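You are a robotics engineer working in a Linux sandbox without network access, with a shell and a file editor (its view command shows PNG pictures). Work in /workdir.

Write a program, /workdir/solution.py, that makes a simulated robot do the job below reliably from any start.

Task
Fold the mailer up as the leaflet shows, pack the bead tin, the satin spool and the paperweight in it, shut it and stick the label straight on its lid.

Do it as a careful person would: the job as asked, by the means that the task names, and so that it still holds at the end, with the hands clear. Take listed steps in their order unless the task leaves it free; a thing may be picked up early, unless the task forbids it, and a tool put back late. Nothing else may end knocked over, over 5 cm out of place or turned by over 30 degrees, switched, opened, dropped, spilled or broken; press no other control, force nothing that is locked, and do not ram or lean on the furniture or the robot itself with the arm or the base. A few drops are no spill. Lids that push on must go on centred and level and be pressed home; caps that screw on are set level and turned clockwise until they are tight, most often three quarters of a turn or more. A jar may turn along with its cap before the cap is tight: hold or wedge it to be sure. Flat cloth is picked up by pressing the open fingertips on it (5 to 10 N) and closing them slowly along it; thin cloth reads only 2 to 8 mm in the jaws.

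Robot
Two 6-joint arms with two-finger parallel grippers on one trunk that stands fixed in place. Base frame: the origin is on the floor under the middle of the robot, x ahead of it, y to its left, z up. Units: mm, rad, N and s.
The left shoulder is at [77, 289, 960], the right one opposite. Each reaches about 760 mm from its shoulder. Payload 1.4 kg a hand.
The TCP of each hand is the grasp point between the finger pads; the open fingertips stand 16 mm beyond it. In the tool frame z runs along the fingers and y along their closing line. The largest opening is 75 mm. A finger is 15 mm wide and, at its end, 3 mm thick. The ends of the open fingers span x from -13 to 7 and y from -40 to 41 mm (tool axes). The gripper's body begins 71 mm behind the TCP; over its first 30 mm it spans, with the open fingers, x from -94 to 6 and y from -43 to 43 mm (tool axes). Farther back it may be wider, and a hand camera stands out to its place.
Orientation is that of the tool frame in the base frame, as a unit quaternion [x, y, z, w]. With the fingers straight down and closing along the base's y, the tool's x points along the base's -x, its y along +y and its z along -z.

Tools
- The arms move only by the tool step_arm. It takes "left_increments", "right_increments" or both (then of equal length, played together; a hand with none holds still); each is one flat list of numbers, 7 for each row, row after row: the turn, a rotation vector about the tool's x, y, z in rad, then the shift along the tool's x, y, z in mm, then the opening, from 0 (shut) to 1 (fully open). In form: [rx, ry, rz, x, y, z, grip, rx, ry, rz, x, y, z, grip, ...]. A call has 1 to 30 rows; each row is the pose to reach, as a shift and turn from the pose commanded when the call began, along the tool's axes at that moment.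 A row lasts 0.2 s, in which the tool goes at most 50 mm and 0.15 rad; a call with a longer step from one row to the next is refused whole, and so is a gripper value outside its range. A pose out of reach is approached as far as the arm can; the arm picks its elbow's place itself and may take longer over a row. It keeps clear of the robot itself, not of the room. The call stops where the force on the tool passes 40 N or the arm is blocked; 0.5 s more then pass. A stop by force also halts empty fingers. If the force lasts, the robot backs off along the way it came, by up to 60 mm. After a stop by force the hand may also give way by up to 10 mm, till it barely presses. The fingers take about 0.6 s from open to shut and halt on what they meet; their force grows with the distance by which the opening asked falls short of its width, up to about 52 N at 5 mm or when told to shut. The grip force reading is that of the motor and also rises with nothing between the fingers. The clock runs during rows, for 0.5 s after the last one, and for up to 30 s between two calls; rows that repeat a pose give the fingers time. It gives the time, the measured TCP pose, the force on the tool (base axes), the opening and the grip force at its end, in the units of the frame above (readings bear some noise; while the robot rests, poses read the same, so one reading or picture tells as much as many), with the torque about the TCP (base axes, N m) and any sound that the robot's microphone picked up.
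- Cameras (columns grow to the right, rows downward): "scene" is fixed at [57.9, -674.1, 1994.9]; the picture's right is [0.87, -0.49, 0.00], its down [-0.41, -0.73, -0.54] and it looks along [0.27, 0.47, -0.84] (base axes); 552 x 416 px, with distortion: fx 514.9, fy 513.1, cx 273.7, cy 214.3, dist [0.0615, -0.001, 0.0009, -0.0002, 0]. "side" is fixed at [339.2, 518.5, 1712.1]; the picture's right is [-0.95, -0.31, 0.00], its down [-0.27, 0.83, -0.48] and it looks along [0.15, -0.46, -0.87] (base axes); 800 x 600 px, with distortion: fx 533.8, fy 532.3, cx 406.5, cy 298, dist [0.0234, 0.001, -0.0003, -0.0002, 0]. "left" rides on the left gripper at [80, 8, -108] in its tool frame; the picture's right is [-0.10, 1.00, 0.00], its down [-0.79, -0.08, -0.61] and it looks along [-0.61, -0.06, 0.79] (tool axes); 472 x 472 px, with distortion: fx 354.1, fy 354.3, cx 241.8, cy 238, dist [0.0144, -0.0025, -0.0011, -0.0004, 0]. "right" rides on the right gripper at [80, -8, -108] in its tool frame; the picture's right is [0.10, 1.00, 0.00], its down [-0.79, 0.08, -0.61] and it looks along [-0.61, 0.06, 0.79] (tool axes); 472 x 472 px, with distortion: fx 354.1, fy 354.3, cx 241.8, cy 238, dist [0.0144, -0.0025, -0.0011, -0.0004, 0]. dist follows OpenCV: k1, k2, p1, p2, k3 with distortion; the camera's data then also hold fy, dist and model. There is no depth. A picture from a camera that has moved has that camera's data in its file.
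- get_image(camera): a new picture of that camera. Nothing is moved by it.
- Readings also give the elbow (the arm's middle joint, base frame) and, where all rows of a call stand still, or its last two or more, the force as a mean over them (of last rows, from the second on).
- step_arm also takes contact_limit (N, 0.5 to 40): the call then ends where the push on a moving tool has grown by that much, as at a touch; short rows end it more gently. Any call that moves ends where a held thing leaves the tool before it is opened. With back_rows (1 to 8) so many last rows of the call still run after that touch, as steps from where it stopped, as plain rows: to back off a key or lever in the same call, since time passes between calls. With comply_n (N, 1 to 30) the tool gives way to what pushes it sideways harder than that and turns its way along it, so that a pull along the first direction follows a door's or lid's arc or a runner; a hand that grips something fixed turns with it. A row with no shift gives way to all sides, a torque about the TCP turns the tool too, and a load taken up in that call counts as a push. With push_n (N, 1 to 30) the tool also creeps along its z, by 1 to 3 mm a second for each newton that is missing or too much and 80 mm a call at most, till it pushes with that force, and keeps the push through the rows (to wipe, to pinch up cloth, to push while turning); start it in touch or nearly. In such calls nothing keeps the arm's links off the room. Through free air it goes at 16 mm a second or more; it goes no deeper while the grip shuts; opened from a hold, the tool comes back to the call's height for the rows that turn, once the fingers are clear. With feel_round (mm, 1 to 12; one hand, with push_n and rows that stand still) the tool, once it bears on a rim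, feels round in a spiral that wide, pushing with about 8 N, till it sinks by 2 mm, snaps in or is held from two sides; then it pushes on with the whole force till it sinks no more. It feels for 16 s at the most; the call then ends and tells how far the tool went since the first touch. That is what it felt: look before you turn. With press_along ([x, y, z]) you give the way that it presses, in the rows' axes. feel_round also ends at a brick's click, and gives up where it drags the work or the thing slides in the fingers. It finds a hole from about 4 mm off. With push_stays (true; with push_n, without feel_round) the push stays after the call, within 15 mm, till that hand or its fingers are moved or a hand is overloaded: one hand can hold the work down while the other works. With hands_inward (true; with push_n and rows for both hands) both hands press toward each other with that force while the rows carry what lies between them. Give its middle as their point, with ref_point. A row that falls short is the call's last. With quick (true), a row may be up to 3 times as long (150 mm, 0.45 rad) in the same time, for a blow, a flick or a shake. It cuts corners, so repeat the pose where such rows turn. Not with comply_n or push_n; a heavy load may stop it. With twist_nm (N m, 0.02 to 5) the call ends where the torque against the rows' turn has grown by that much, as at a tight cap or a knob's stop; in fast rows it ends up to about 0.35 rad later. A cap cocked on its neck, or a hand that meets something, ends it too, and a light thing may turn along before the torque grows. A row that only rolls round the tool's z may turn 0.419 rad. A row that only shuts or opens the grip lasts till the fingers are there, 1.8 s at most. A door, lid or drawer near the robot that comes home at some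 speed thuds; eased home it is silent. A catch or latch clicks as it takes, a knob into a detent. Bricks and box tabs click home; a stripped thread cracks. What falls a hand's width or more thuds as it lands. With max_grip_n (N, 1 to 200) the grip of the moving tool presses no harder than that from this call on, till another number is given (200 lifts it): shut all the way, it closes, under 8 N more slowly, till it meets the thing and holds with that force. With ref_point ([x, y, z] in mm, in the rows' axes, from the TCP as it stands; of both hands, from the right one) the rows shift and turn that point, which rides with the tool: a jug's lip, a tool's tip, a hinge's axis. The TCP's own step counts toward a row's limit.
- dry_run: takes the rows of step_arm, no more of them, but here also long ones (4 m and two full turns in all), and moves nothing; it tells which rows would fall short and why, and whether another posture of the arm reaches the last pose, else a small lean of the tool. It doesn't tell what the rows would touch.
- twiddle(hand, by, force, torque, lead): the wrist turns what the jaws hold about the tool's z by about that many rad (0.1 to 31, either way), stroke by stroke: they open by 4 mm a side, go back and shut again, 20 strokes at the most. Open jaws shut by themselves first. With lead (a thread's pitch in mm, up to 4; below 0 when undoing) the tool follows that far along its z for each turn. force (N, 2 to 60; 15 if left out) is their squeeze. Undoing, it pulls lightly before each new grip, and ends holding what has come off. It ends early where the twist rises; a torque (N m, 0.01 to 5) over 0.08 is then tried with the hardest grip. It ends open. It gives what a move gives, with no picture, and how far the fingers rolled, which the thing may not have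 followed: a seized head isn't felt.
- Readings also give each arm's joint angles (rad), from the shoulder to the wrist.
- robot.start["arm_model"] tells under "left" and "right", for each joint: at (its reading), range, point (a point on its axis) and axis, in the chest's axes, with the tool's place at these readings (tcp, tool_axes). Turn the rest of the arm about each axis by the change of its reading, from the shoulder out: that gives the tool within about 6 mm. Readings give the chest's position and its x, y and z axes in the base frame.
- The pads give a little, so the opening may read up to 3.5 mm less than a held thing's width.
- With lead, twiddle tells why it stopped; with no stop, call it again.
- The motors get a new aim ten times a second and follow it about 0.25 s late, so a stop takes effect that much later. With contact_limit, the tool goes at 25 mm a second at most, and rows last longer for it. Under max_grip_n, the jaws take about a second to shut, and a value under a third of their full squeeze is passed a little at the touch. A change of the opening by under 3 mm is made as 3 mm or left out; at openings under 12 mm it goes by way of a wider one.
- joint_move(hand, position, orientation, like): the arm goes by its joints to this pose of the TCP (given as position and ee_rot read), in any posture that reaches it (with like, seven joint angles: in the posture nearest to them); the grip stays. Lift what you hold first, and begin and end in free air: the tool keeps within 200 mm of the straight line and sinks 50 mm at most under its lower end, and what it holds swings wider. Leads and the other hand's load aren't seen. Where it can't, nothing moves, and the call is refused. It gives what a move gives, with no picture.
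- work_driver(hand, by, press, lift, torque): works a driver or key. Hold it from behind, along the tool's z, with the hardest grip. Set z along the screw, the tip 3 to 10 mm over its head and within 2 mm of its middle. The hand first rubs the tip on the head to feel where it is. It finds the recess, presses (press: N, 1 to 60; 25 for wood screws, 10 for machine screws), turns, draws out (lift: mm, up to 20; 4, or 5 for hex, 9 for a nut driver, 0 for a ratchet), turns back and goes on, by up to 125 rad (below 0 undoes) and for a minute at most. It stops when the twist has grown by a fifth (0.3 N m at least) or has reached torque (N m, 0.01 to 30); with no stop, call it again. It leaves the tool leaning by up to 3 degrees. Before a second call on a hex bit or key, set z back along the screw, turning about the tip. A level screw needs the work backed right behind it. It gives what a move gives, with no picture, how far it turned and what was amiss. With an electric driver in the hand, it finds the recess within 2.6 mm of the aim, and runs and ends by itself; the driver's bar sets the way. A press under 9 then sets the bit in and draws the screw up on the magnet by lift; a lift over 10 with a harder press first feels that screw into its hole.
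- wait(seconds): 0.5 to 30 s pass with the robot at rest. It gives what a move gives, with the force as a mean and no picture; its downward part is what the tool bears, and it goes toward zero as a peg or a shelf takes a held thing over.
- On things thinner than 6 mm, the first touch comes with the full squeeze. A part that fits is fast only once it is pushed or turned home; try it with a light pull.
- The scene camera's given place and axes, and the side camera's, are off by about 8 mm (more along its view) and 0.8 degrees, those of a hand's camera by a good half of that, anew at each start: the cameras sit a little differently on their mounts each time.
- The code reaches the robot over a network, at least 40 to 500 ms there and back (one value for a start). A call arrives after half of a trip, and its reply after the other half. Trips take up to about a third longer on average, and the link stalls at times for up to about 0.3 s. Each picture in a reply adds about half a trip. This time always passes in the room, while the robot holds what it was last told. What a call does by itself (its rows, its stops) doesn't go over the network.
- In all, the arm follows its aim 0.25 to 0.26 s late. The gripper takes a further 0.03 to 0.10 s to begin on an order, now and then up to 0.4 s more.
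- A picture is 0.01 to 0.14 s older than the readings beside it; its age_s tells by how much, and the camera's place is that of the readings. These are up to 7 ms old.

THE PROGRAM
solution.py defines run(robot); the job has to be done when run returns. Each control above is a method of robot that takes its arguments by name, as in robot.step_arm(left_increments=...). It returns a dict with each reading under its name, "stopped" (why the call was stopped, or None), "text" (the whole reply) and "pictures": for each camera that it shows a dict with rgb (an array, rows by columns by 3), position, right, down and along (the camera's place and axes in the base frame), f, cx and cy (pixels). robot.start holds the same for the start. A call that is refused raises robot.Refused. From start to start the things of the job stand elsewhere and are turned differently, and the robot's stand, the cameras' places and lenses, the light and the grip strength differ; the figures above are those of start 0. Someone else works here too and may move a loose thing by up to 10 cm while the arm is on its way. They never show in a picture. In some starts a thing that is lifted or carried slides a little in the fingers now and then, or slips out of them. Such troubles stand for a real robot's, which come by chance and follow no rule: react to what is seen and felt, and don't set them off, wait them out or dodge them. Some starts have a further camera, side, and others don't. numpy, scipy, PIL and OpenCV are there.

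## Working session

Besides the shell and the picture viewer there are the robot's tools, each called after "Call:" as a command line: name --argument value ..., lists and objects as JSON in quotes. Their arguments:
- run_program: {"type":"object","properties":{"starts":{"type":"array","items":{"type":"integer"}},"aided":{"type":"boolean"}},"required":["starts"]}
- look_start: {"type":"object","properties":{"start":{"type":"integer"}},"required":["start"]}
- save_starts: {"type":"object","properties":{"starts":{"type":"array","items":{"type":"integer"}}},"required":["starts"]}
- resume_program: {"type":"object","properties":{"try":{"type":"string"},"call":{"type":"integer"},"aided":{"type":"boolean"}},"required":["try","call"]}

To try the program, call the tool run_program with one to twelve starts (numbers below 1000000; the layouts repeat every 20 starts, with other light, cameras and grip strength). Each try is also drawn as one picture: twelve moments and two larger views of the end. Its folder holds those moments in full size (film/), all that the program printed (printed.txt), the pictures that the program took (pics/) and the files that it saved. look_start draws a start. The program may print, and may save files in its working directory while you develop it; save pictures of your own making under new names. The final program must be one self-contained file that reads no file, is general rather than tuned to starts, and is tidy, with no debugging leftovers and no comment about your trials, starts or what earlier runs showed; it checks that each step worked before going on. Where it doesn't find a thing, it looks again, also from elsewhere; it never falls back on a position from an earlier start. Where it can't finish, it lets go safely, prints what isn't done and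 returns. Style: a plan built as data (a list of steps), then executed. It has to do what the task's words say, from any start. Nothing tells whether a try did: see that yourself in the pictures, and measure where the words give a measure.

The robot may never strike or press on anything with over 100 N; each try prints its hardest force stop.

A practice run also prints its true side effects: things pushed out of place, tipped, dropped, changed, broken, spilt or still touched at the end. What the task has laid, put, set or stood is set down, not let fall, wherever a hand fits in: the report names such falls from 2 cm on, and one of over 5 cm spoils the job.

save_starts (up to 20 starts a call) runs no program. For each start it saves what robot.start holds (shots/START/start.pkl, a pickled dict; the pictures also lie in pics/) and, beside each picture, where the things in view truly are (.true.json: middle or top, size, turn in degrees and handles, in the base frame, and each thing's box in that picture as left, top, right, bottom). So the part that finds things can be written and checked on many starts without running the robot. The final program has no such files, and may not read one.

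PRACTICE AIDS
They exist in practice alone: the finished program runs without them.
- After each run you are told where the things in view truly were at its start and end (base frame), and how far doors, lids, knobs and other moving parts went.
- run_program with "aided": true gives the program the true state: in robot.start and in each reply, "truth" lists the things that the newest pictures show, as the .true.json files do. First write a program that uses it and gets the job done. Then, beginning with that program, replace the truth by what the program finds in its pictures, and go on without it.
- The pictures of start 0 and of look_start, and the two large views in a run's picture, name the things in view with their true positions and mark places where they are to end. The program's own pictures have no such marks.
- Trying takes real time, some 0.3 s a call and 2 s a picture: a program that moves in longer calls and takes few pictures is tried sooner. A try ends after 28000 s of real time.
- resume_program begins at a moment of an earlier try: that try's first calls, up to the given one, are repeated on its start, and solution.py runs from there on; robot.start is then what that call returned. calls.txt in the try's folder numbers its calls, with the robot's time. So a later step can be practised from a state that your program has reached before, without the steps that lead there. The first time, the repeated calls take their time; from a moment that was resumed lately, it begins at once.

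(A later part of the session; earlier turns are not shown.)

Call:
run_program --starts '[212,213,214,215,216,217,218,219,220,221]'

```text
start 212: the program ran to its end; ended at 2191 s after 929 calls; force stops 0; side effects: none; picture: runs/110_start212/film.png
truly, at the start (base frame, mm): mailer middle [449.0, 78.0, 741.0], turned -121.0 degrees; bead tin middle [457.0, -239.0, 758.0], turned 65.0 degrees; mailer inside top [452.0, 76.0, 743.0], turned -121.0 degrees; satin spool middle [533.0, -285.0, 758.0], turned 65.0 degrees; paperweight middle [375.0, -207.0, 758.0], turned 71.0 degrees; label middle [375.0, 423.0, 815.0], turned -80.0 degrees; label feeder middle [412.0, 430.0, 777.0], turned -80.0 degrees; order picking board middle [455.0, -244.0, 744.0], turned 65.0 degrees; mailer left front ear middle [432.0, 214.0, 741.0], turned to -0.0 degrees (shut 90.0, open 0.0); mailer left inner wall middle [545.0, 240.0, 741.0], turned to 0.0 degrees (shut 90.0, open 0.0); mailer left wall top middle [528.0, 211.0, 741.0], turned to 0.0 degrees (shut 90.0, open 0.0); mailer left outer wall middle [510.0, 181.0, 741.0], turned to -0.0 degrees (shut 90.0, open 0.0)
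truly, at the end (base frame, mm): label middle [386.0, 95.0, 804.0], turned -113.0 degrees; mailer left wall top middle [421.0, 175.0, 805.0], turned to 89.1 degrees (shut 90.0, open 0.0); mailer right wall top middle [352.0, 19.0, 805.0], turned to 89.2 degrees (shut 90.0, open 0.0); mailer left front ear middle [393.0, 187.0, 772.0], turned to 89.5 degrees (shut 90.0, open 0.0); mailer front wall middle [336.0, 119.0, 773.0], turned to 89.3 degrees (shut 90.0, open 0.0); mailer tuck flap middle [339.0, 118.0, 772.0], turned to 88.2 degrees (shut 90.0, open 0.0); mailer lid middle [386.0, 97.0, 802.0], turned to 91.4 degrees (shut 90.0, open 0.0); mailer left lid wing middle [418.0, 165.0, 779.0], turned to 95.4 degrees (shut 90.0, open 0.0); mailer left outer wall middle [422.0, 178.0, 773.0], turned to 89.6 degrees (shut 90.0, open 0.0); mailer left inner wall middle [419.0, 171.0, 774.0], turned to 90.3 degrees (shut 90.0, open 0.0); mailer right outer wall middle [350.0, 16.0, 773.0], turned to 89.6 degrees (shut 90.0, open 0.0); mailer right lid wing middle [357.0, 28.0, 779.0], turned to 95.1 degrees (shut 90.0, open 0.0); mailer right inner wall middle [353.0, 22.0, 774.0], turned to 90.2 degrees (shut 90.0, open 0.0); label feeder middle [413.0, 429.0, 777.0], turned -80.0 degrees; mailer back wall middle [435.0, 75.0, 773.0], turned to 91.1 degrees (shut 90.0, open 0.0); order picking board middle [455.0, -244.0, 744.0], turned 65.0 degrees
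truly, parts that move: mailer left front ear turns from 90 (shut) to 0 (open) degrees: -0 at the start, -25.4 to 151.4 on the way, 89.5 at the end; mailer left inner wall turns from 90 (shut) to 0 (open) degrees: 0 at the start, -0.1 to 107.7 on the way, 90.3 at the end; mailer left wall top turns from 90 (shut) to 0 (open) degrees: 0 at the start, -0.6 to 99.5 on the way, 89.1 at the end; mailer left outer wall turns from 90 (shut) to 0 (open) degrees: -0 at the start, -2.4 to 90.4 on the way, 89.6 at the end; mailer front wall turns from 90 (shut) to 0 (open) degrees: 0 at the start, 0 to 146.9 on the way, 89.3 at the end; mailer right inner wall turns from 90 (shut) to 0 (open) degrees: 0 at the start, -0.5 to 111.2 on the way, 90.2 at the end; mailer right wall top turns from 90 (shut) to 0 (open) degrees: 0 at the start, -0.8 to 98.9 on the way, 89.2 at the end; mailer back wall turns from 90 (shut) to 0 (open) degrees: -0 at the start, -0 to 150.8 on the way, 91.1 at the end
The mailer is folded, packed, shut and labelled.

start 213: the program ran to its end; ended at 2405 s after 983 calls; force stops 1, the hardest at 40 N; side effects: none; picture: runs/110_start213/film.png
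truly, at the start (base frame, mm): mailer middle [462.0, 134.0, 741.0], turned -88.0 degrees; bead tin middle [476.0, -182.0, 758.0], turned -72.0 degrees; mailer inside top [466.0, 134.0, 743.0], turned -88.0 degrees; satin spool middle [390.0, -201.0, 758.0], turned -72.0 degrees; paperweight middle [558.0, -150.0, 758.0], turned -66.0 degrees; label middle [464.0, 478.0, 815.0], turned -119.0 degrees; label feeder middle [497.0, 460.0, 777.0], turned -119.0 degrees; mailer left inner wall middle [457.0, 323.0, 741.0], turned to 0.0 degrees (shut 90.0, open 0.0); mailer left wall top middle [458.0, 288.0, 741.0], turned to 0.0 degrees (shut 90.0, open 0.0); mailer left front ear middle [375.0, 240.0, 741.0], turned to -0.0 degrees (shut 90.0, open 0.0); mailer left outer wall middle [459.0, 254.0, 741.0], turned to -0.0 degrees (shut 90.0, open 0.0); order picking board middle [475.0, -177.0, 744.0], turned -72.0 degrees; mailer left back ear middle [543.0, 245.0, 741.0], turned to 0.0 degrees (shut 90.0, open 0.0)
truly, at the end (base frame, mm): label middle [378.0, 97.0, 804.0], turned -115.0 degrees; mailer right wall top middle [339.0, 21.0, 805.0], turned to 89.2 degrees (shut 90.0, open 0.0); mailer left wall top middle [412.0, 175.0, 805.0], turned to 89.6 degrees (shut 90.0, open 0.0); mailer left front ear middle [384.0, 188.0, 772.0], turned to 89.5 degrees (shut 90.0, open 0.0); mailer front wall middle [326.0, 122.0, 773.0], turned to 89.3 degrees (shut 90.0, open 0.0); mailer tuck flap middle [329.0, 120.0, 772.0], turned to 88.5 degrees (shut 90.0, open 0.0); mailer lid middle [376.0, 98.0, 802.0], turned to 91.1 degrees (shut 90.0, open 0.0); mailer left lid wing middle [409.0, 166.0, 779.0], turned to 94.5 degrees (shut 90.0, open 0.0); mailer right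 outer wall middle [338.0, 18.0, 773.0], turned to 89.6 degrees (shut 90.0, open 0.0); mailer right lid wing middle [345.0, 30.0, 779.0], turned to 95.4 degrees (shut 90.0, open 0.0); mailer left outer wall middle [413.0, 178.0, 773.0], turned to 89.6 degrees (shut 90.0, open 0.0); mailer right inner wall middle [341.0, 25.0, 774.0], turned to 90.1 degrees (shut 90.0, open 0.0); mailer left inner wall middle [410.0, 172.0, 774.0], turned to 89.8 degrees (shut 90.0, open 0.0); mailer back wall middle [424.0, 76.0, 773.0], turned to 91.1 degrees (shut 90.0, open 0.0); order picking board middle [475.0, -177.0, 744.0], turned -72.0 degrees; label feeder middle [497.0, 460.0, 777.0], turned -119.0 degrees
truly, parts that move: mailer left inner wall turns from 90 (shut) to 0 (open) degrees: 0 at the start, -0.1 to 107.2 on the way, 89.8 at the end; mailer left wall top turns from 90 (shut) to 0 (open) degrees: 0 at the start, -0.8 to 99.5 on the way, 89.6 at the end; mailer left front ear turns from 90 (shut) to 0 (open) degrees: -0 at the start, -34.2 to 155.9 on the way, 89.5 at the end; mailer left outer wall turns from 90 (shut) to 0 (open) degrees: -0 at the start, -1.9 to 90.4 on the way, 89.6 at the end; mailer left back ear turns from 90 (shut) to 0 (open) degrees: 0 at the start, -15.7 to 150.2 on the way, 89.5 at the end; mailer front wall turns from 90 (shut) to 0 (open) degrees: 0 at the start, 0 to 149.3 on the way, 89.3 at the end; mailer left lid wing turns from 90 (shut) to 0 (open) degrees: 0 at the start, 0 to 172 on the way, 94.5 at the end; mailer back wall turns from 90 (shut) to 0 (open) degrees: -0 at the start, -0 to 149.2 on the way, 91.1 at the end
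start the front wall: the arm stopped short: stopped in row 8 (left hand): the force on the tool passed its limit at 40 N (the readings are from after the stop); the commanded pose is now the measured one
The mailer is folded, packed, shut and labelled.

start 214: the program ran to its end; ended at 2513 s after 928 calls; force stops 0; side effects: none; picture: runs/110_start214/film.png
truly, at the start (base frame, mm): mailer middle [356.0, 108.0, 741.0], turned -88.0 degrees; bead tin middle [399.0, -214.0, 758.0], turned -74.0 degrees; mailer inside top [360.0, 108.0, 743.0], turned -88.0 degrees; satin spool middle [312.0, -230.0, 758.0], turned -74.0 degrees; paperweight middle [482.0, -185.0, 758.0], turned -68.0 degrees; label middle [371.0, 424.0, 815.0], turned -107.0 degrees; mailer front wall middle [271.0, 105.0, 741.0], turned to 0.0 degrees (shut 90.0, open 0.0); mailer left front ear middle [268.0, 213.0, 741.0], turned to -0.0 degrees (shut 90.0, open 0.0); mailer left outer wall middle [352.0, 228.0, 741.0], turned to -0.0 degrees (shut 90.0, open 0.0); mailer right front ear middle [277.0, -4.0, 741.0], turned to -0.0 degrees (shut 90.0, open 0.0); mailer back wall middle [442.0, 111.0, 741.0], turned to -0.0 degrees (shut 90.0, open 0.0); mailer right outer wall middle [361.0, -12.0, 741.0], turned to -0.0 degrees (shut 90.0, open 0.0); mailer left wall top middle [350.0, 263.0, 741.0], turned to 0.0 degrees (shut 90.0, open 0.0); mailer left back ear middle [436.0, 220.0, 741.0], turned to 0.0 degrees (shut 90.0, open 0.0); mailer left inner wall middle [349.0, 297.0, 741.0], turned to 0.0 degrees (shut 90.0, open 0.0); mailer right wall top middle [362.0, -47.0, 741.0], turned to 0.0 degrees (shut 90.0, open 0.0)
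truly, at the end (base frame, mm): mailer middle [383.0, 96.0, 741.0], turned -114.0 degrees; label middle [386.0, 97.0, 804.0], turned -113.0 degrees; mailer left wall top middle [418.0, 174.0, 805.0], turned to 89.9 degrees (shut 90.0, open 0.0); mailer left front ear middle [390.0, 186.0, 772.0], turned to 89.5 degrees (shut 90.0, open 0.0); mailer right wall top middle [349.0, 18.0, 805.0], turned to 89.1 degrees (shut 90.0, open 0.0); mailer front wall middle [334.0, 118.0, 773.0], turned to 89.3 degrees (shut 90.0, open 0.0); mailer tuck flap middle [337.0, 117.0, 772.0], turned to 88.2 degrees (shut 90.0, open 0.0); mailer lid middle [384.0, 96.0, 802.0], turned to 91.3 degrees (shut 90.0, open 0.0); mailer left lid wing middle [415.0, 164.0, 779.0], turned to 95.4 degrees (shut 90.0, open 0.0); mailer left outer wall middle [420.0, 177.0, 773.0], turned to 89.6 degrees (shut 90.0, open 0.0); mailer left inner wall middle [417.0, 170.0, 774.0], turned to 89.4 degrees (shut 90.0, open 0.0); mailer right outer wall middle [347.0, 15.0, 773.0], turned to 89.6 degrees (shut 90.0, open 0.0); mailer right lid wing middle [354.0, 27.0, 779.0], turned to 95.5 degrees (shut 90.0, open 0.0); label feeder middle [408.0, 412.0, 777.0], turned -107.0 degrees; mailer right inner wall middle [350.0, 22.0, 774.0], turned to 90.3 degrees (shut 90.0, open 0.0); order picking board middle [398.0, -209.0, 744.0], turned -74.0 degrees
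truly, parts that move: mailer front wall turns from 90 (shut) to 0 (open) degrees: 0 at the start, 0 to 147.7 on the way, 89.3 at the end; mailer left front ear turns from 90 (shut) to 0 (open) degrees: -0 at the start, -27.9 to 156.6 on the way, 89.5 at the end; mailer left outer wall turns from 90 (shut) to 0 (open) degrees: -0 at the start, -2.9 to 90.4 on the way, 89.6 at the end; mailer right front ear turns from 90 (shut) to 0 (open) degrees: -0 at the start, -27 to 157 on the way, 89.5 at the end; mailer back wall turns from 90 (shut) to 0 (open) degrees: -0 at the start, -0 to 149.6 on the way, 91.1 at the end; mailer right outer wall turns from 90 (shut) to 0 (open) degrees: -0 at the start, -5.4 to 90.4 on the way, 89.6 at the end; mailer left wall top turns from 90 (shut) to 0 (open) degrees: 0 at the start, -0.6 to 99.5 on the way, 89.9 at the end; mailer left back ear turns from 90 (shut) to 0 (open) degrees: 0 at the start, -33.9 to 150.2 on the way, 89.5 at the end
The mailer is folded, packed, shut and labelled.

start 215: the program ran to its end; ended at 2487 s after 1024 calls; force stops 2, the hardest at 40 N; side effects: none; picture: runs/110_start215/film.png
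truly, at the start (base frame, mm): mailer middle [443.0, -50.0, 741.0], turned -108.0 degrees; bead tin middle [427.0, -348.0, 758.0], turned -90.0 degrees; mailer inside top [446.0, -51.0, 743.0], turned -108.0 degrees; satin spool middle [339.0, -340.0, 758.0], turned -90.0 degrees; paperweight middle [515.0, -343.0, 758.0], turned -84.0 degrees; label middle [435.0, 321.0, 815.0], turned -85.0 degrees; mailer right inner wall middle [384.0, -229.0, 741.0], turned to 0.0 degrees (shut 90.0, open 0.0); order picking board middle [427.0, -343.0, 744.0], turned -90.0 degrees; mailer right wall top middle [394.0, -197.0, 741.0], turned to 0.0 degrees (shut 90.0, open 0.0); mailer right outer wall middle [405.0, -164.0, 741.0], turned to -0.0 degrees (shut 90.0, open 0.0); mailer right front ear middle [329.0, -127.0, 741.0], turned to -0.0 degrees (shut 90.0, open 0.0); mailer front wall middle [362.0, -23.0, 741.0], turned to 0.0 degrees (shut 90.0, open 0.0); mailer left front ear middle [397.0, 80.0, 741.0], turned to -0.0 degrees (shut 90.0, open 0.0); mailer right back ear middle [489.0, -179.0, 741.0], turned to 0.0 degrees (shut 90.0, open 0.0); mailer left outer wall middle [480.0, 64.0, 741.0], turned to -0.0 degrees (shut 90.0, open 0.0); mailer right lid wing middle [573.0, -198.0, 741.0], turned to 0.0 degrees (shut 90.0, open 0.0)
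truly, at the end (base frame, mm): label middle [394.0, 85.0, 804.0], turned -113.0 degrees; mailer right wall top middle [357.0, 9.0, 805.0], turned to 89.3 degrees (shut 90.0, open 0.0); mailer left wall top middle [429.0, 163.0, 805.0], turned to 89.1 degrees (shut 90.0, open 0.0); mailer right outer wall middle [355.0, 6.0, 773.0], turned to 89.6 degrees (shut 90.0, open 0.0); mailer left front ear middle [401.0, 176.0, 772.0], turned to 89.5 degrees (shut 90.0, open 0.0); mailer right lid wing middle [362.0, 18.0, 779.0], turned to 95.3 degrees (shut 90.0, open 0.0); mailer right inner wall middle [358.0, 12.0, 774.0], turned to 90.0 degrees (shut 90.0, open 0.0); mailer front wall middle [343.0, 109.0, 773.0], turned to 89.2 degrees (shut 90.0, open 0.0); mailer tuck flap middle [346.0, 108.0, 772.0], turned to 88.3 degrees (shut 90.0, open 0.0); mailer lid middle [393.0, 86.0, 802.0], turned to 91.3 degrees (shut 90.0, open 0.0); mailer left lid wing middle [425.0, 153.0, 779.0], turned to 95.3 degrees (shut 90.0, open 0.0); mailer left outer wall middle [430.0, 166.0, 773.0], turned to 89.6 degrees (shut 90.0, open 0.0); mailer left inner wall middle [427.0, 160.0, 774.0], turned to 90.2 degrees (shut 90.0, open 0.0); label feeder middle [473.0, 325.0, 777.0], turned -85.0 degrees; mailer back wall middle [441.0, 63.0, 773.0], turned to 91.2 degrees (shut 90.0, open 0.0); order picking board middle [427.0, -343.0, 744.0], turned -90.0 degrees
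truly, parts that move: mailer right inner wall turns from 90 (shut) to 0 (open) degrees: 0 at the start, -0.4 to 108.1 on the way, 90 at the end; mailer right wall top turns from 90 (shut) to 0 (open) degrees: 0 at the start, -0.7 to 98.9 on the way, 89.3 at the end; mailer right outer wall turns from 90 (shut) to 0 (open) degrees: -0 at the start, -6.6 to 90.4 on the way, 89.6 at the end; mailer right front ear turns from 90 (shut) to 0 (open) degrees: -0 at the start, -25.9 to 158.3 on the way, 89.5 at the end; mailer front wall turns from 90 (shut) to 0 (open) degrees: 0 at the start, -0.6 to 147.4 on the way, 89.2 at the end; mailer left front ear turns from 90 (shut) to 0 (open) degrees: -0 at the start, -26.5 to 155.1 on the way, 89.5 at the end; mailer right back ear turns from 90 (shut) to 0 (open) degrees: 0 at the start, -37.1 to 147.6 on the way, 89.5 at the end; mailer left outer wall turns from 90 (shut) to 0 (open) degrees: -0 at the start, -1.9 to 90.4 on the way, 89.6 at the end
roll the right side: the arm stopped short: stopped in row 5 (right hand): the force on the tool passed its limit at 40 N (the readings are from after the stop); the commanded pose is now the measured one
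lay the label on the lid: the arm stopped short: stopped in row 1 (left hand): the force on the tool passed its limit at 40 N (the readings are from after the stop); the commanded pose is now the measured one
The mailer is folded, packed, shut and labelled.

start 216: the program ran to its end; ended at 2796 s after 965 calls; force stops 0; side effects: none; picture: runs/110_start216/film.png
truly, at the start (base frame, mm): mailer middle [310.0, 34.0, 741.0], turned -64.0 degrees; bead tin middle [328.0, -307.0, 758.0], turned -86.0 degrees; mailer inside top [313.0, 36.0, 743.0], turned -64.0 degrees; satin spool middle [240.0, -304.0, 758.0], turned -86.0 degrees; paperweight middle [416.0, -296.0, 758.0], turned -80.0 degrees; label middle [353.0, 316.0, 815.0], turned -67.0 degrees; order picking board middle [328.0, -302.0, 744.0], turned -86.0 degrees; mailer front wall middle [233.0, -3.0, 741.0], turned to 0.0 degrees (shut 90.0, open 0.0); mailer left front ear middle [187.0, 96.0, 741.0], turned to -0.0 degrees (shut 90.0, open 0.0); mailer left outer wall middle [258.0, 142.0, 741.0], turned to -0.0 degrees (shut 90.0, open 0.0); mailer back wall middle [387.0, 71.0, 741.0], turned to -0.0 degrees (shut 90.0, open 0.0); mailer right inner wall middle [391.0, -137.0, 741.0], turned to 0.0 degrees (shut 90.0, open 0.0); mailer left wall top middle [243.0, 174.0, 741.0], turned to 0.0 degrees (shut 90.0, open 0.0); mailer right front ear middle [281.0, -100.0, 741.0], turned to -0.0 degrees (shut 90.0, open 0.0); mailer left back ear middle [339.0, 168.0, 741.0], turned to 0.0 degrees (shut 90.0, open 0.0); mailer right outer wall middle [361.0, -74.0, 741.0], turned to -0.0 degrees (shut 90.0, open 0.0)
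truly, at the end (base frame, mm): label middle [392.0, 75.0, 804.0], turned -114.0 degrees; label feeder middle [388.0, 331.0, 777.0], turned -67.0 degrees; mailer right wall top middle [353.0, -1.0, 805.0], turned to 88.7 degrees (shut 90.0, open 0.0); mailer left wall top middle [426.0, 152.0, 805.0], turned to 89.1 degrees (shut 90.0, open 0.0); mailer left front ear middle [399.0, 166.0, 772.0], turned to 89.5 degrees (shut 90.0, open 0.0); mailer front wall middle [340.0, 99.0, 773.0], turned to 89.2 degrees (shut 90.0, open 0.0); mailer tuck flap middle [343.0, 98.0, 772.0], turned to 88.5 degrees (shut 90.0, open 0.0); mailer right outer wall middle [351.0, -4.0, 773.0], turned to 89.6 degrees (shut 90.0, open 0.0); mailer lid middle [390.0, 75.0, 802.0], turned to 91.1 degrees (shut 90.0, open 0.0); mailer right lid wing middle [358.0, 8.0, 779.0], turned to 97.5 degrees (shut 90.0, open 0.0); mailer left lid wing middle [422.0, 142.0, 779.0], turned to 97.7 degrees (shut 90.0, open 0.0); mailer right inner wall middle [354.0, 2.0, 774.0], turned to 90.6 degrees (shut 90.0, open 0.0); mailer left outer wall middle [428.0, 155.0, 773.0], turned to 89.6 degrees (shut 90.0, open 0.0); mailer left inner wall middle [425.0, 149.0, 774.0], turned to 90.3 degrees (shut 90.0, open 0.0); order picking board middle [328.0, -302.0, 744.0], turned -86.0 degrees; mailer back wall middle [438.0, 52.0, 773.0], turned to 91.2 degrees (shut 90.0, open 0.0)
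truly, parts that move: mailer front wall turns from 90 (shut) to 0 (open) degrees: 0 at the start, -0.2 to 149.2 on the way, 89.2 at the end; mailer left front ear turns from 90 (shut) to 0 (open) degrees: -0 at the start, -30.5 to 150.8 on the way, 89.5 at the end; mailer left outer wall turns from 90 (shut) to 0 (open) degrees: -0 at the start, -8.6 to 90.4 on the way, 89.6 at the end; mailer back wall turns from 90 (shut) to 0 (open) degrees: -0 at the start, -0 to 154.8 on the way, 91.2 at the end; mailer right inner wall turns from 90 (shut) to 0 (open) degrees: 0 at the start, -0.5 to 107.8 on the way, 90.6 at the end; mailer left wall top turns from 90 (shut) to 0 (open) degrees: 0 at the start, -0.6 to 99.4 on the way, 89.1 at the end; mailer right front ear turns from 90 (shut) to 0 (open) degrees: -0 at the start, -31 to 148 on the way, 89.5 at the end; mailer left back ear turns from 90 (shut) to 0 (open) degrees: 0 at the start, -27.1 to 149.3 on the way, 89.5 at the end
The mailer is folded, packed, shut and labelled.

start 217: the program ran to its end; ended at 2456 s after 1038 calls; force stops 0; side effects: none; picture: runs/110_start217/film.png
truly, at the start (base frame, mm): mailer middle [321.0, 126.0, 741.0], turned -75.0 degrees; bead tin middle [302.0, -227.0, 758.0], turned -106.0 degrees; mailer inside top [325.0, 127.0, 743.0], turned -75.0 degrees; satin spool middle [220.0, -194.0, 758.0], turned -106.0 degrees; paperweight middle [388.0, -246.0, 758.0], turned -100.0 degrees; label middle [349.0, 403.0, 815.0], turned -56.0 degrees; mailer back wall middle [404.0, 147.0, 741.0], turned to -0.0 degrees (shut 90.0, open 0.0); mailer left back ear middle [375.0, 252.0, 741.0], turned to 0.0 degrees (shut 90.0, open 0.0); mailer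 left outer wall middle [291.0, 242.0, 741.0], turned to -0.0 degrees (shut 90.0, open 0.0); mailer lid middle [485.0, 168.0, 741.0], turned to -0.0 degrees (shut 90.0, open 0.0); mailer left wall top middle [282.0, 275.0, 741.0], turned to 0.0 degrees (shut 90.0, open 0.0); mailer left lid wing middle [460.0, 265.0, 741.0], turned to 0.0 degrees (shut 90.0, open 0.0); mailer front wall middle [239.0, 104.0, 741.0], turned to 0.0 degrees (shut 90.0, open 0.0); mailer right back ear middle [430.0, 42.0, 741.0], turned to 0.0 degrees (shut 90.0, open 0.0); mailer left front ear middle [212.0, 209.0, 741.0], turned to -0.0 degrees (shut 90.0, open 0.0); mailer right front ear middle [267.0, -1.0, 741.0], turned to -0.0 degrees (shut 90.0, open 0.0)
truly, at the end (base frame, mm): mailer middle [382.0, 99.0, 741.0], turned -115.0 degrees; label middle [382.0, 97.0, 804.0], turned -114.0 degrees; mailer left wall top middle [417.0, 176.0, 805.0], turned to 90.3 degrees (shut 90.0, open 0.0); mailer right wall top middle [346.0, 21.0, 805.0], turned to 88.9 degrees (shut 90.0, open 0.0); mailer left front ear middle [389.0, 189.0, 772.0], turned to 89.5 degrees (shut 90.0, open 0.0); mailer front wall middle [332.0, 121.0, 773.0], turned to 89.3 degrees (shut 90.0, open 0.0); mailer tuck flap middle [335.0, 120.0, 772.0], turned to 88.2 degrees (shut 90.0, open 0.0); mailer lid middle [382.0, 99.0, 802.0], turned to 91.4 degrees (shut 90.0, open 0.0); mailer left lid wing middle [414.0, 166.0, 779.0], turned to 95.0 degrees (shut 90.0, open 0.0); label feeder middle [381.0, 424.0, 777.0], turned -56.0 degrees; mailer left outer wall middle [418.0, 179.0, 773.0], turned to 89.6 degrees (shut 90.0, open 0.0); mailer left inner wall middle [415.0, 173.0, 774.0], turned to 89.1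 degrees (shut 90.0, open 0.0); mailer right outer wall middle [345.0, 18.0, 773.0], turned to 89.6 degrees (shut 90.0, open 0.0); mailer right lid wing middle [351.0, 30.0, 779.0], turned to 95.5 degrees (shut 90.0, open 0.0); mailer right inner wall middle [348.0, 25.0, 774.0], turned to 90.4 degrees (shut 90.0, open 0.0); order picking board middle [304.0, -222.0, 744.0], turned -106.0 degrees
truly, parts that move: mailer back wall turns from 90 (shut) to 0 (open) degrees: -0 at the start, -0 to 149.5 on the way, 91.1 at the end; mailer left back ear turns from 90 (shut) to 0 (open) degrees: 0 at the start, -16.6 to 149.9 on the way, 89.5 at the end; mailer left outer wall turns from 90 (shut) to 0 (open) degrees: -0 at the start, -7.1 to 90.4 on the way, 89.6 at the end; mailer lid turns from 90 (shut) to 0 (open) degrees: -0 at the start, -4.7 to 91.5 on the way, 91.4 at the end; mailer left wall top turns from 90 (shut) to 0 (open) degrees: 0 at the start, -0.8 to 99.4 on the way, 90.3 at the end; mailer left lid wing turns from 90 (shut) to 0 (open) degrees: 0 at the start, 0 to 172 on the way, 95 at the end; mailer front wall turns from 90 (shut) to 0 (open) degrees: 0 at the start, -0.3 to 147.5 on the way, 89.3 at the end; mailer right back ear turns from 90 (shut) to 0 (open) degrees: 0 at the start, -33.3 to 148.1 on the way, 89.5 at the end
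roll the left side: the card does not give way
swing the lid down: the card does not give way
The mailer is folded, packed, shut and labelled.

start 218: the program ran to its end; ended at 2542 s after 1051 calls; force stops 1, the hardest at 40 N; side effects: none; picture: runs/110_start218/film.png
truly, at the start (base frame, mm): mailer middle [426.0, 60.0, 741.0], turned -111.0 degrees; bead tin middle [430.0, -294.0, 758.0], turned -87.0 degrees; mailer inside top [430.0, 58.0, 743.0], turned -111.0 degrees; satin spool middle [341.0, -289.0, 758.0], turned -87.0 degrees; paperweight middle [517.0, -285.0, 758.0], turned -81.0 degrees; label middle [396.0, 394.0, 815.0], turned -114.0 degrees; mailer front wall middle [347.0, 91.0, 741.0], turned to 0.0 degrees (shut 90.0, open 0.0); mailer right front ear middle [308.0, -11.0, 741.0], turned to -0.0 degrees (shut 90.0, open 0.0); mailer left front ear middle [387.0, 192.0, 741.0], turned to -0.0 degrees (shut 90.0, open 0.0); mailer right outer wall middle [383.0, -52.0, 741.0], turned to -0.0 degrees (shut 90.0, open 0.0); mailer left outer wall middle [469.0, 172.0, 741.0], turned to -0.0 degrees (shut 90.0, open 0.0); mailer right wall top middle [370.0, -85.0, 741.0], turned to 0.0 degrees (shut 90.0, open 0.0); mailer left wall top middle [482.0, 204.0, 741.0], turned to 0.0 degrees (shut 90.0, open 0.0); mailer back wall middle [506.0, 29.0, 741.0], turned to -0.0 degrees (shut 90.0, open 0.0); mailer right inner wall middle [358.0, -117.0, 741.0], turned to 0.0 degrees (shut 90.0, open 0.0); mailer left inner wall middle [494.0, 236.0, 741.0], turned to 0.0 degrees (shut 90.0, open 0.0)
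truly, at the end (base frame, mm): label middle [384.0, 107.0, 804.0], turned -116.0 degrees; mailer left wall top middle [420.0, 183.0, 805.0], turned to 90.3 degrees (shut 90.0, open 0.0); mailer right wall top middle [345.0, 30.0, 805.0], turned to 88.4 degrees (shut 90.0, open 0.0); mailer left front ear middle [393.0, 196.0, 772.0], turned to 89.5 degrees (shut 90.0, open 0.0); mailer front wall middle [334.0, 130.0, 773.0], turned to 89.2 degrees (shut 90.0, open 0.0); mailer tuck flap middle [336.0, 129.0, 772.0], turned to 88.3 degrees (shut 90.0, open 0.0); mailer lid middle [383.0, 106.0, 802.0], turned to 91.3 degrees (shut 90.0, open 0.0); mailer left lid wing middle [416.0, 173.0, 779.0], turned to 95.5 degrees (shut 90.0, open 0.0); mailer left outer wall middle [421.0, 186.0, 773.0], turned to 89.6 degrees (shut 90.0, open 0.0); mailer left inner wall middle [418.0, 179.0, 774.0], turned to 89.0 degrees (shut 90.0, open 0.0); label feeder middle [431.0, 379.0, 777.0], turned -114.0 degrees; mailer right outer wall middle [344.0, 27.0, 773.0], turned to 89.6 degrees (shut 90.0, open 0.0); mailer right lid wing middle [351.0, 38.0, 779.0], turned to 94.3 degrees (shut 90.0, open 0.0); mailer right inner wall middle [347.0, 33.0, 774.0], turned to 90.9 degrees (shut 90.0, open 0.0); mailer back wall middle [431.0, 83.0, 773.0], turned to 91.2 degrees (shut 90.0, open 0.0); order picking board middle [429.0, -289.0, 744.0], turned -87.0 degrees
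truly, parts that move: mailer front wall turns from 90 (shut) to 0 (open) degrees: 0 at the start, -0.2 to 147.1 on the way, 89.2 at the end; mailer right front ear turns from 90 (shut) to 0 (open) degrees: -0 at the start, -25.1 to 159.7 on the way, 89.5 at the end; mailer left front ear turns from 90 (shut) to 0 (open) degrees: -0 at the start, -26.5 to 155.2 on the way, 89.5 at the end; mailer right outer wall turns from 90 (shut) to 0 (open) degrees: -0 at the start, -4.8 to 90.4 on the way, 89.6 at the end; mailer left outer wall turns from 90 (shut) to 0 (open) degrees: -0 at the start, -1.9 to 90.4 on the way, 89.6 at the end; mailer right wall top turns from 90 (shut) to 0 (open) degrees: 0 at the start, -0.8 to 98.8 on the way, 88.4 at the end; mailer left wall top turns from 90 (shut) to 0 (open) degrees: 0 at the start, -0.8 to 99.4 on the way, 90.3 at the end; mailer back wall turns from 90 (shut) to 0 (open) degrees: -0 at the start, -0 to 154.4 on the way, 91.2 at the end
roll the left side: the arm stopped short: stopped in row 2 (right hand): the force on the tool passed its limit at 40 N (the readings are from after the stop); the commanded pose is now the measured one
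The mailer is folded, packed, shut and labelled.

start 219: the program ran to its end; ended at 2496 s after 1009 calls; force stops 1, the hardest at 40 N; side effects: none; picture: runs/110_start219/film.png
truly, at the start (base frame, mm): mailer middle [303.0, 193.0, 741.0], turned -57.0 degrees; bead tin middle [375.0, -124.0, 758.0], turned -83.0 degrees; mailer inside top [307.0, 195.0, 743.0], turned -57.0 degrees; satin spool middle [287.0, -126.0, 758.0], turned -83.0 degrees; paperweight middle [462.0, -109.0, 758.0], turned -77.0 degrees; label middle [299.0, 531.0, 815.0], turned -95.0 degrees; mailer left outer wall middle [238.0, 293.0, 741.0], turned to -0.0 degrees (shut 90.0, open 0.0); mailer left back ear middle [314.0, 330.0, 741.0], turned to 0.0 degrees (shut 90.0, open 0.0); mailer back wall middle [375.0, 240.0, 741.0], turned to -0.0 degrees (shut 90.0, open 0.0); mailer left wall top middle [219.0, 322.0, 741.0], turned to 0.0 degrees (shut 90.0, open 0.0); mailer left front ear middle [173.0, 238.0, 741.0], turned to -0.0 degrees (shut 90.0, open 0.0); mailer front wall middle [232.0, 146.0, 741.0], turned to 0.0 degrees (shut 90.0, open 0.0); mailer left inner wall middle [200.0, 351.0, 741.0], turned to 0.0 degrees (shut 90.0, open 0.0); mailer left lid wing middle [390.0, 369.0, 741.0], turned to 0.0 degrees (shut 90.0, open 0.0); mailer lid middle [445.0, 286.0, 741.0], turned to -0.0 degrees (shut 90.0, open 0.0); mailer right back ear middle [433.0, 148.0, 741.0], turned to 0.0 degrees (shut 90.0, open 0.0)
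truly, at the end (base frame, mm): label middle [387.0, 93.0, 804.0], turned -115.0 degrees; mailer right wall top middle [348.0, 17.0, 805.0], turned to 88.9 degrees (shut 90.0, open 0.0); mailer left wall top middle [421.0, 172.0, 805.0], turned to 89.8 degrees (shut 90.0, open 0.0); mailer left front ear middle [393.0, 185.0, 772.0], turned to 89.5 degrees (shut 90.0, open 0.0); mailer front wall middle [336.0, 118.0, 773.0], turned to 89.2 degrees (shut 90.0, open 0.0); mailer tuck flap middle [338.0, 116.0, 772.0], turned to 88.3 degrees (shut 90.0, open 0.0); mailer lid middle [385.0, 94.0, 802.0], turned to 91.3 degrees (shut 90.0, open 0.0); mailer left lid wing middle [418.0, 162.0, 779.0], turned to 95.7 degrees (shut 90.0, open 0.0); mailer right outer wall middle [347.0, 14.0, 773.0], turned to 89.6 degrees (shut 90.0, open 0.0); mailer right lid wing middle [354.0, 26.0, 779.0], turned to 95.4 degrees (shut 90.0, open 0.0); mailer left outer wall middle [423.0, 175.0, 773.0], turned to 89.6 degrees (shut 90.0, open 0.0); mailer left inner wall middle [420.0, 168.0, 774.0], turned to 89.5 degrees (shut 90.0, open 0.0); mailer right inner wall middle [350.0, 21.0, 774.0], turned to 90.4 degrees (shut 90.0, open 0.0); order picking board middle [375.0, -119.0, 744.0], turned -83.0 degrees; label feeder middle [337.0, 528.0, 777.0], turned -95.0 degrees; mailer back wall middle [433.0, 72.0, 773.0], turned to 91.2 degrees (shut 90.0, open 0.0)
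truly, parts that move: mailer left outer wall turns from 90 (shut) to 0 (open) degrees: -0 at the start, -12.3 to 90.4 on the way, 89.6 at the end; mailer left back ear turns from 90 (shut) to 0 (open) degrees: 0 at the start, -29.7 to 150.4 on the way, 89.5 at the end; mailer back wall turns from 90 (shut) to 0 (open) degrees: -0 at the start, -0 to 155 on the way, 91.2 at the end; mailer left wall top turns from 90 (shut) to 0 (open) degrees: 0 at the start, -5.2 to 99.5 on the way, 89.8 at the end; mailer left front ear turns from 90 (shut) to 0 (open) degrees: -0 at the start, -27.8 to 149.7 on the way, 89.5 at the end; mailer front wall turns from 90 (shut) to 0 (open) degrees: 0 at the start, 0 to 148.1 on the way, 89.2 at the end; mailer left inner wall turns from 90 (shut) to 0 (open) degrees: 0 at the start, -4.5 to 112.1 on the way, 89.5 at the end; mailer left lid wing turns from 90 (shut) to 0 (open) degrees: 0 at the start, -1.5 to 172 on the way, 95.7 at the end
roll the left side: the arm stopped short: stopped in row 2 (right hand): the force on the tool passed its limit at 40 N (the readings are from after the stop); the commanded pose is now the measured one
The mailer is folded, packed, shut and labelled.

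start 220: the program ran to its end; ended at 2493 s after 957 calls; force stops 0; side effects: none; picture: runs/110_start220/film.png
truly, at the start (base frame, mm): mailer middle [403.0, 73.0, 741.0], turned -71.0 degrees; bead tin middle [478.0, -280.0, 758.0], turned -98.0 degrees; mailer inside top [407.0, 75.0, 743.0], turned -71.0 degrees; satin spool middle [392.0, -260.0, 758.0], turned -98.0 degrees; paperweight middle [565.0, -287.0, 758.0], turned -92.0 degrees; label middle [434.0, 377.0, 815.0], turned -93.0 degrees; mailer right front ear middle [358.0, -56.0, 741.0], turned to -0.0 degrees (shut 90.0, open 0.0); mailer right wall top middle [452.0, -73.0, 741.0], turned to 0.0 degrees (shut 90.0, open 0.0); mailer right inner wall middle [463.0, -106.0, 741.0], turned to 0.0 degrees (shut 90.0, open 0.0); mailer right outer wall middle [441.0, -40.0, 741.0], turned to -0.0 degrees (shut 90.0, open 0.0); mailer left front ear middle [289.0, 150.0, 741.0], turned to -0.0 degrees (shut 90.0, open 0.0); mailer front wall middle [322.0, 46.0, 741.0], turned to 0.0 degrees (shut 90.0, open 0.0); mailer left outer wall middle [365.0, 187.0, 741.0], turned to -0.0 degrees (shut 90.0, open 0.0); mailer left wall top middle [354.0, 220.0, 741.0], turned to 0.0 degrees (shut 90.0, open 0.0); mailer left inner wall middle [343.0, 253.0, 741.0], turned to 0.0 degrees (shut 90.0, open 0.0); order picking board middle [478.0, -275.0, 744.0], turned -98.0 degrees
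truly, at the end (base frame, mm): label middle [381.0, 101.0, 804.0], turned -114.0 degrees; mailer right wall top middle [343.0, 23.0, 805.0], turned to 88.8 degrees (shut 90.0, open 0.0); mailer left wall top middle [414.0, 177.0, 805.0], turned to 89.9 degrees (shut 90.0, open 0.0); mailer left front ear middle [386.0, 190.0, 772.0], turned to 89.5 degrees (shut 90.0, open 0.0); mailer front wall middle [329.0, 123.0, 773.0], turned to 89.3 degrees (shut 90.0, open 0.0); mailer tuck flap middle [331.0, 121.0, 772.0], turned to 88.2 degrees (shut 90.0, open 0.0); mailer lid middle [378.0, 100.0, 802.0], turned to 91.4 degrees (shut 90.0, open 0.0); mailer right outer wall middle [341.0, 20.0, 773.0], turned to 89.6 degrees (shut 90.0, open 0.0); mailer right lid wing middle [348.0, 32.0, 779.0], turned to 95.7 degrees (shut 90.0, open 0.0); mailer right inner wall middle [344.0, 26.0, 774.0], turned to 90.5 degrees (shut 90.0, open 0.0); mailer left lid wing middle [410.0, 167.0, 779.0], turned to 95.7 degrees (shut 90.0, open 0.0); mailer left inner wall middle [412.0, 174.0, 774.0], turned to 89.5 degrees (shut 90.0, open 0.0); mailer left outer wall middle [415.0, 181.0, 773.0], turned to 89.6 degrees (shut 90.0, open 0.0); label feeder middle [472.0, 375.0, 777.0], turned -93.0 degrees; mailer back wall middle [427.0, 78.0, 773.0], turned to 91.1 degrees (shut 90.0, open 0.0); order picking board middle [478.0, -275.0, 744.0], turned -98.0 degrees
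truly, parts that move: mailer right front ear turns from 90 (shut) to 0 (open) degrees: -0 at the start, -26.9 to 153.4 on the way, 89.5 at the end; mailer right wall top turns from 90 (shut) to 0 (open) degrees: 0 at the start, -0.7 to 99.2 on the way, 88.8 at the end; mailer right inner wall turns from 90 (shut) to 0 (open) degrees: 0 at the start, -0.2 to 110.1 on the way, 90.5 at the end; mailer right outer wall turns from 90 (shut) to 0 (open) degrees: -0 at the start, -5.7 to 90.4 on the way, 89.6 at the end; mailer left front ear turns from 90 (shut) to 0 (open) degrees: -0 at the start, -27.5 to 154.4 on the way, 89.5 at the end; mailer front wall turns from 90 (shut) to 0 (open) degrees: 0 at the start, -1.3 to 147.8 on the way, 89.3 at the end; mailer left outer wall turns from 90 (shut) to 0 (open) degrees: -0 at the start, -3.3 to 90.4 on the way, 89.6 at the end; mailer left wall top turns from 90 (shut) to 0 (open) degrees: 0 at the start, -0.7 to 99.4 on the way, 89.9 at the end
The mailer is folded, packed, shut and labelled.

start 221: the program ran to its end; ended at 1079 s after 389 calls; force stops 0; side effects: none; picture: runs/110_start221/film.png
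truly, at the start (base frame, mm): mailer middle [327.0, 89.0, 741.0], turned -99.0 degrees; bead tin middle [379.0, -203.0, 758.0], turned -76.0 degrees; mailer inside top [331.0, 89.0, 743.0], turned -99.0 degrees; satin spool middle [291.0, -215.0, 758.0], turned -76.0 degrees; paperweight middle [463.0, -178.0, 758.0], turned -70.0 degrees; label middle [277.0, 418.0, 815.0], turned -96.0 degrees; mailer left outer wall middle [345.0, 208.0, 741.0], turned to -0.0 degrees (shut 90.0, open 0.0); mailer left wall top middle [350.0, 243.0, 741.0], turned to 0.0 degrees (shut 90.0, open 0.0); mailer left back ear middle [426.0, 184.0, 741.0], turned to 0.0 degrees (shut 90.0, open 0.0); mailer left inner wall middle [355.0, 276.0, 741.0], turned to 0.0 degrees (shut 90.0, open 0.0); mailer left front ear middle [260.0, 210.0, 741.0], turned to -0.0 degrees (shut 90.0, open 0.0); mailer back wall middle [411.0, 77.0, 741.0], turned to -0.0 degrees (shut 90.0, open 0.0); mailer front wall middle [242.0, 102.0, 741.0], turned to 0.0 degrees (shut 90.0, open 0.0); mailer left lid wing middle [509.0, 163.0, 741.0], turned to 0.0 degrees (shut 90.0, open 0.0); mailer right inner wall middle [298.0, -98.0, 741.0], turned to 0.0 degrees (shut 90.0, open 0.0); order picking board middle [378.0, -198.0, 744.0], turned -76.0 degrees
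truly, at the end (base frame, mm): mailer middle [366.0, 112.0, 742.0], turned -73.0 degrees; bead tin middle [379.0, -203.0, 758.0], turned -76.0 degrees; mailer inside top [370.0, 114.0, 743.0], turned -73.0 degrees; satin spool middle [291.0, -215.0, 758.0], turned -76.0 degrees; paperweight middle [463.0, -178.0, 758.0], turned -70.0 degrees; label middle [277.0, 418.0, 815.0], turned -96.0 degrees; mailer left lid wing middle [443.0, 241.0, 841.0], turned to -0.3 degrees (shut 90.0, open 0.0); label feeder middle [314.0, 414.0, 777.0], turned -96.0 degrees; mailer left front ear middle [275.0, 197.0, 771.0], turned to -13.0 degrees (shut 90.0, open 0.0); mailer left inner wall middle [311.0, 293.0, 742.0], turned to 0.2 degrees (shut 90.0, open 0.0); mailer left back ear middle [392.0, 224.0, 777.0], turned to 53.2 degrees (shut 90.0, open 0.0); mailer tuck flap middle [498.0, 153.0, 916.0], turned to 1.2 degrees (shut 90.0, open 0.0); mailer left wall top middle [321.0, 260.0, 742.0], turned to -0.1 degrees (shut 90.0, open 0.0); mailer left outer wall middle [331.0, 227.0, 742.0], turned to 0.0 degrees (shut 90.0, open 0.0); mailer right front ear middle [342.0, -9.0, 771.0], turned to -5.2 degrees (shut 90.0, open 0.0); mailer lid middle [472.0, 145.0, 840.0], turned to 18.1 degrees (shut 90.0, open 0.0)
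truly, parts that move: mailer left outer wall turns from 90 (shut) to 0 (open) degrees: -0 at the start, -8.1 to 1 on the way, 0 at the end; mailer left wall top turns from 90 (shut) to 0 (open) degrees: 0 at the start, -0.6 to 3.1 on the way, -0.1 at the end; mailer left back ear turns from 90 (shut) to 0 (open) degrees: 0 at the start, 0 to 91.8 on the way, 53.2 at the end; mailer left inner wall turns from 90 (shut) to 0 (open) degrees: 0 at the start, 0 to 2.9 on the way, 0.2 at the end; mailer left front ear turns from 90 (shut) to 0 (open) degrees: -0 at the start, -27.9 to 0.1 on the way, -13 at the end; mailer back wall turns from 90 (shut) to 0 (open) degrees: -0 at the start, -0 to 93.4 on the way, 52 at the end; mailer front wall turns from 90 (shut) to 0 (open) degrees: 0 at the start, 0 to 148.6 on the way, 84.4 at the end; mailer left lid wing turns from 90 (shut) to 0 (open) degrees: 0 at the start, -0.5 to 0 on the way, -0.3 at the end
Stopped: could not raise the back wall. Not done: raise the back wall; raise the front wall; start the right back ear; fold in the right back ear; start the left back ear; fold in the left back ear; fold in the right front ear; fold in the left front ear; roll the right side; lock the right tabs; seat the right tabs; roll the left side; lock the left tabs; seat the left tabs; pack the first thing; pack the second thing beside it; pack the third thing on top; fold the tuck flap; fold the left wing; fold the right wing; swing the lid down; press the lid home; lay the label on the lid; press the label on.
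```

```bash
cd /workdir; cmp solution.py /tmp/final_2225.py && echo same; ls runs | tail -15; ls runs/110_start221 runs/110_start212; tail -30 runs/110_start221/printed.txt
```

```text
same
108_start210
109_start200
109_start203
109_start210
109_start211
110_start212
110_start213
110_start214
110_start215
110_start216
110_start217
110_start218
110_start219
110_start220
110_start221
runs/110_start212:
calls.txt
film
film.png
pics
printed.txt
solution.py

runs/110_start221:
calls.txt
film
film.png
pics
printed.txt
solution.py
Stopped: could not raise the back wall. Not done: raise the back wall; raise the front wall; start the right back ear; fold in the right back ear; start the left back ear; fold in the left back ear; fold in the right front ear; fold in the left front ear; roll the right side; lock the right tabs; seat the right tabs; roll the left side; lock the left tabs; seat the left tabs; pack the first thing; pack the second thing beside it; pack the third thing on top; fold the tuck flap; fold the left wing; fold the right wing; swing the lid down; press the lid home; lay the label on the lid; press the label on.
```

View /workdir/runs/110_start221/film.png

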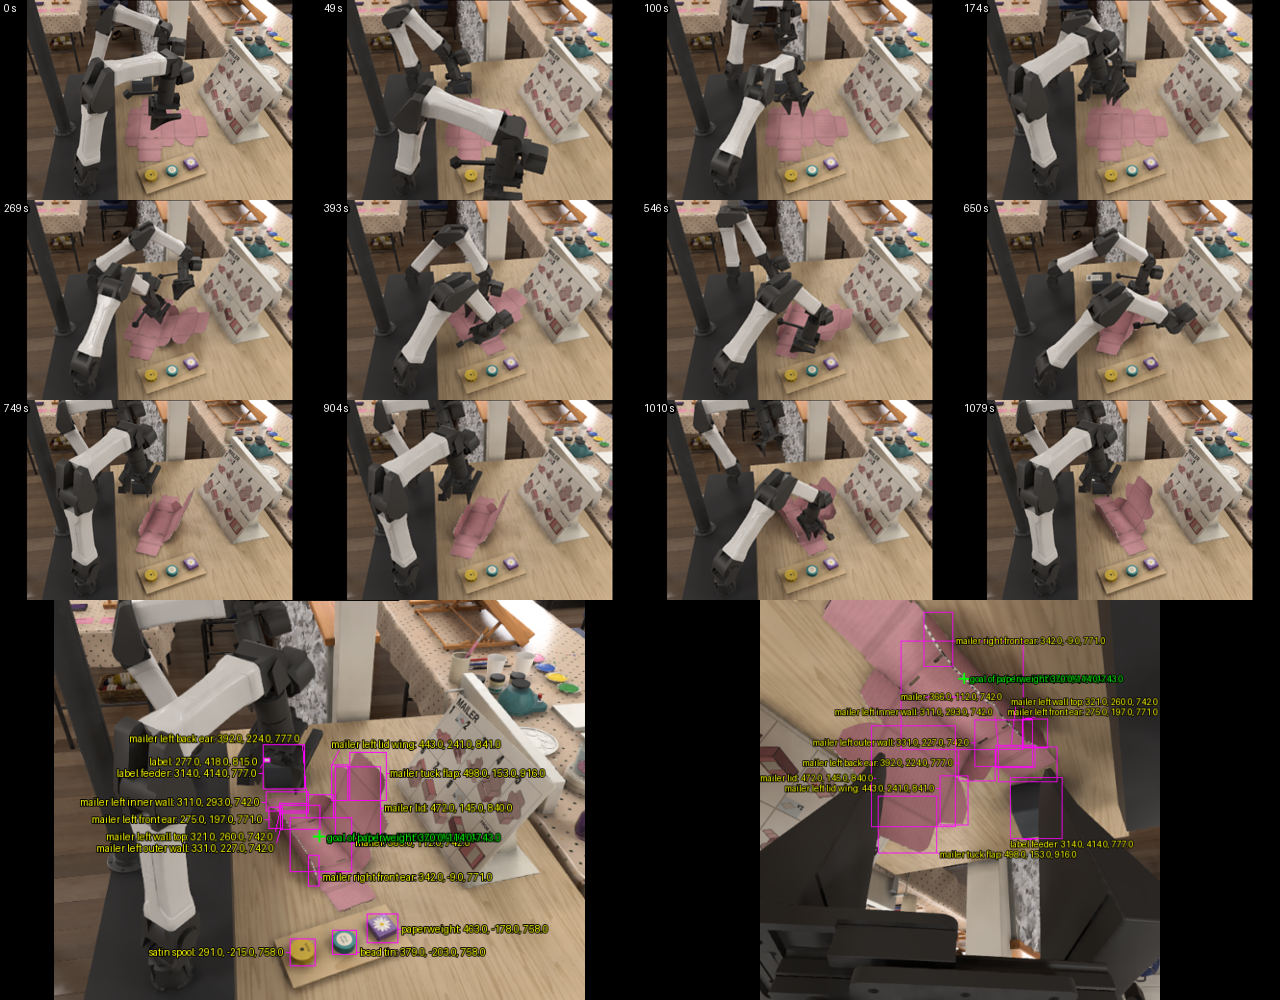

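```bash
cd /workdir; ls runs/110_start212/pics | tail -40; ls runs/110_start212/film; cat runs/110_start212/printed.txt | tail; tail -5 runs/110_start212/calls.txt; grep -n "def pack\|def fold_tuck\|def tuck\|^PLAN\|def plan" solution.py
```

```text
897_scene.json
897_scene.png
898_side.json
898_side.png
919_left.json
919_left.png
920_right.json
920_right.png
921_scene.json
921_scene.png
922_side.json
922_side.png
930_left.json
930_left.png
931_right.json
931_right.png
932_scene.json
932_scene.png
933_side.json
933_side.png
937_left.json
937_left.png
948_right.json
948_right.png
961_left.json
961_left.png
962_right.json
962_right.png
963_scene.json
963_scene.png
964_side.json
964_side.png
980_left.json
980_left.png
981_right.json
981_right.png
982_scene.json
982_scene.png
983_side.json
983_side.png
00_0s.png
01_93s.png
02_331s.png
03_582s.png
04_749s.png
05_971s.png
06_1288s.png
07_1431s.png
08_1578s.png
09_1786s.png
10_2065s.png
11_2191s.png
The mailer is folded, packed, shut and labelled.
925 2190.0 s wait
926 2190.1 s get_image
927 2190.2 s get_image
928 2190.3 s get_image
929 2190.5 s get_image
2003:    def pack(self, y, layer):
2029:    def fold_tuck(self):
2283:def packed(count):
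2322:PLAN = [Step("find the things", noted("set up"), Job.set_up, tries=3),
```

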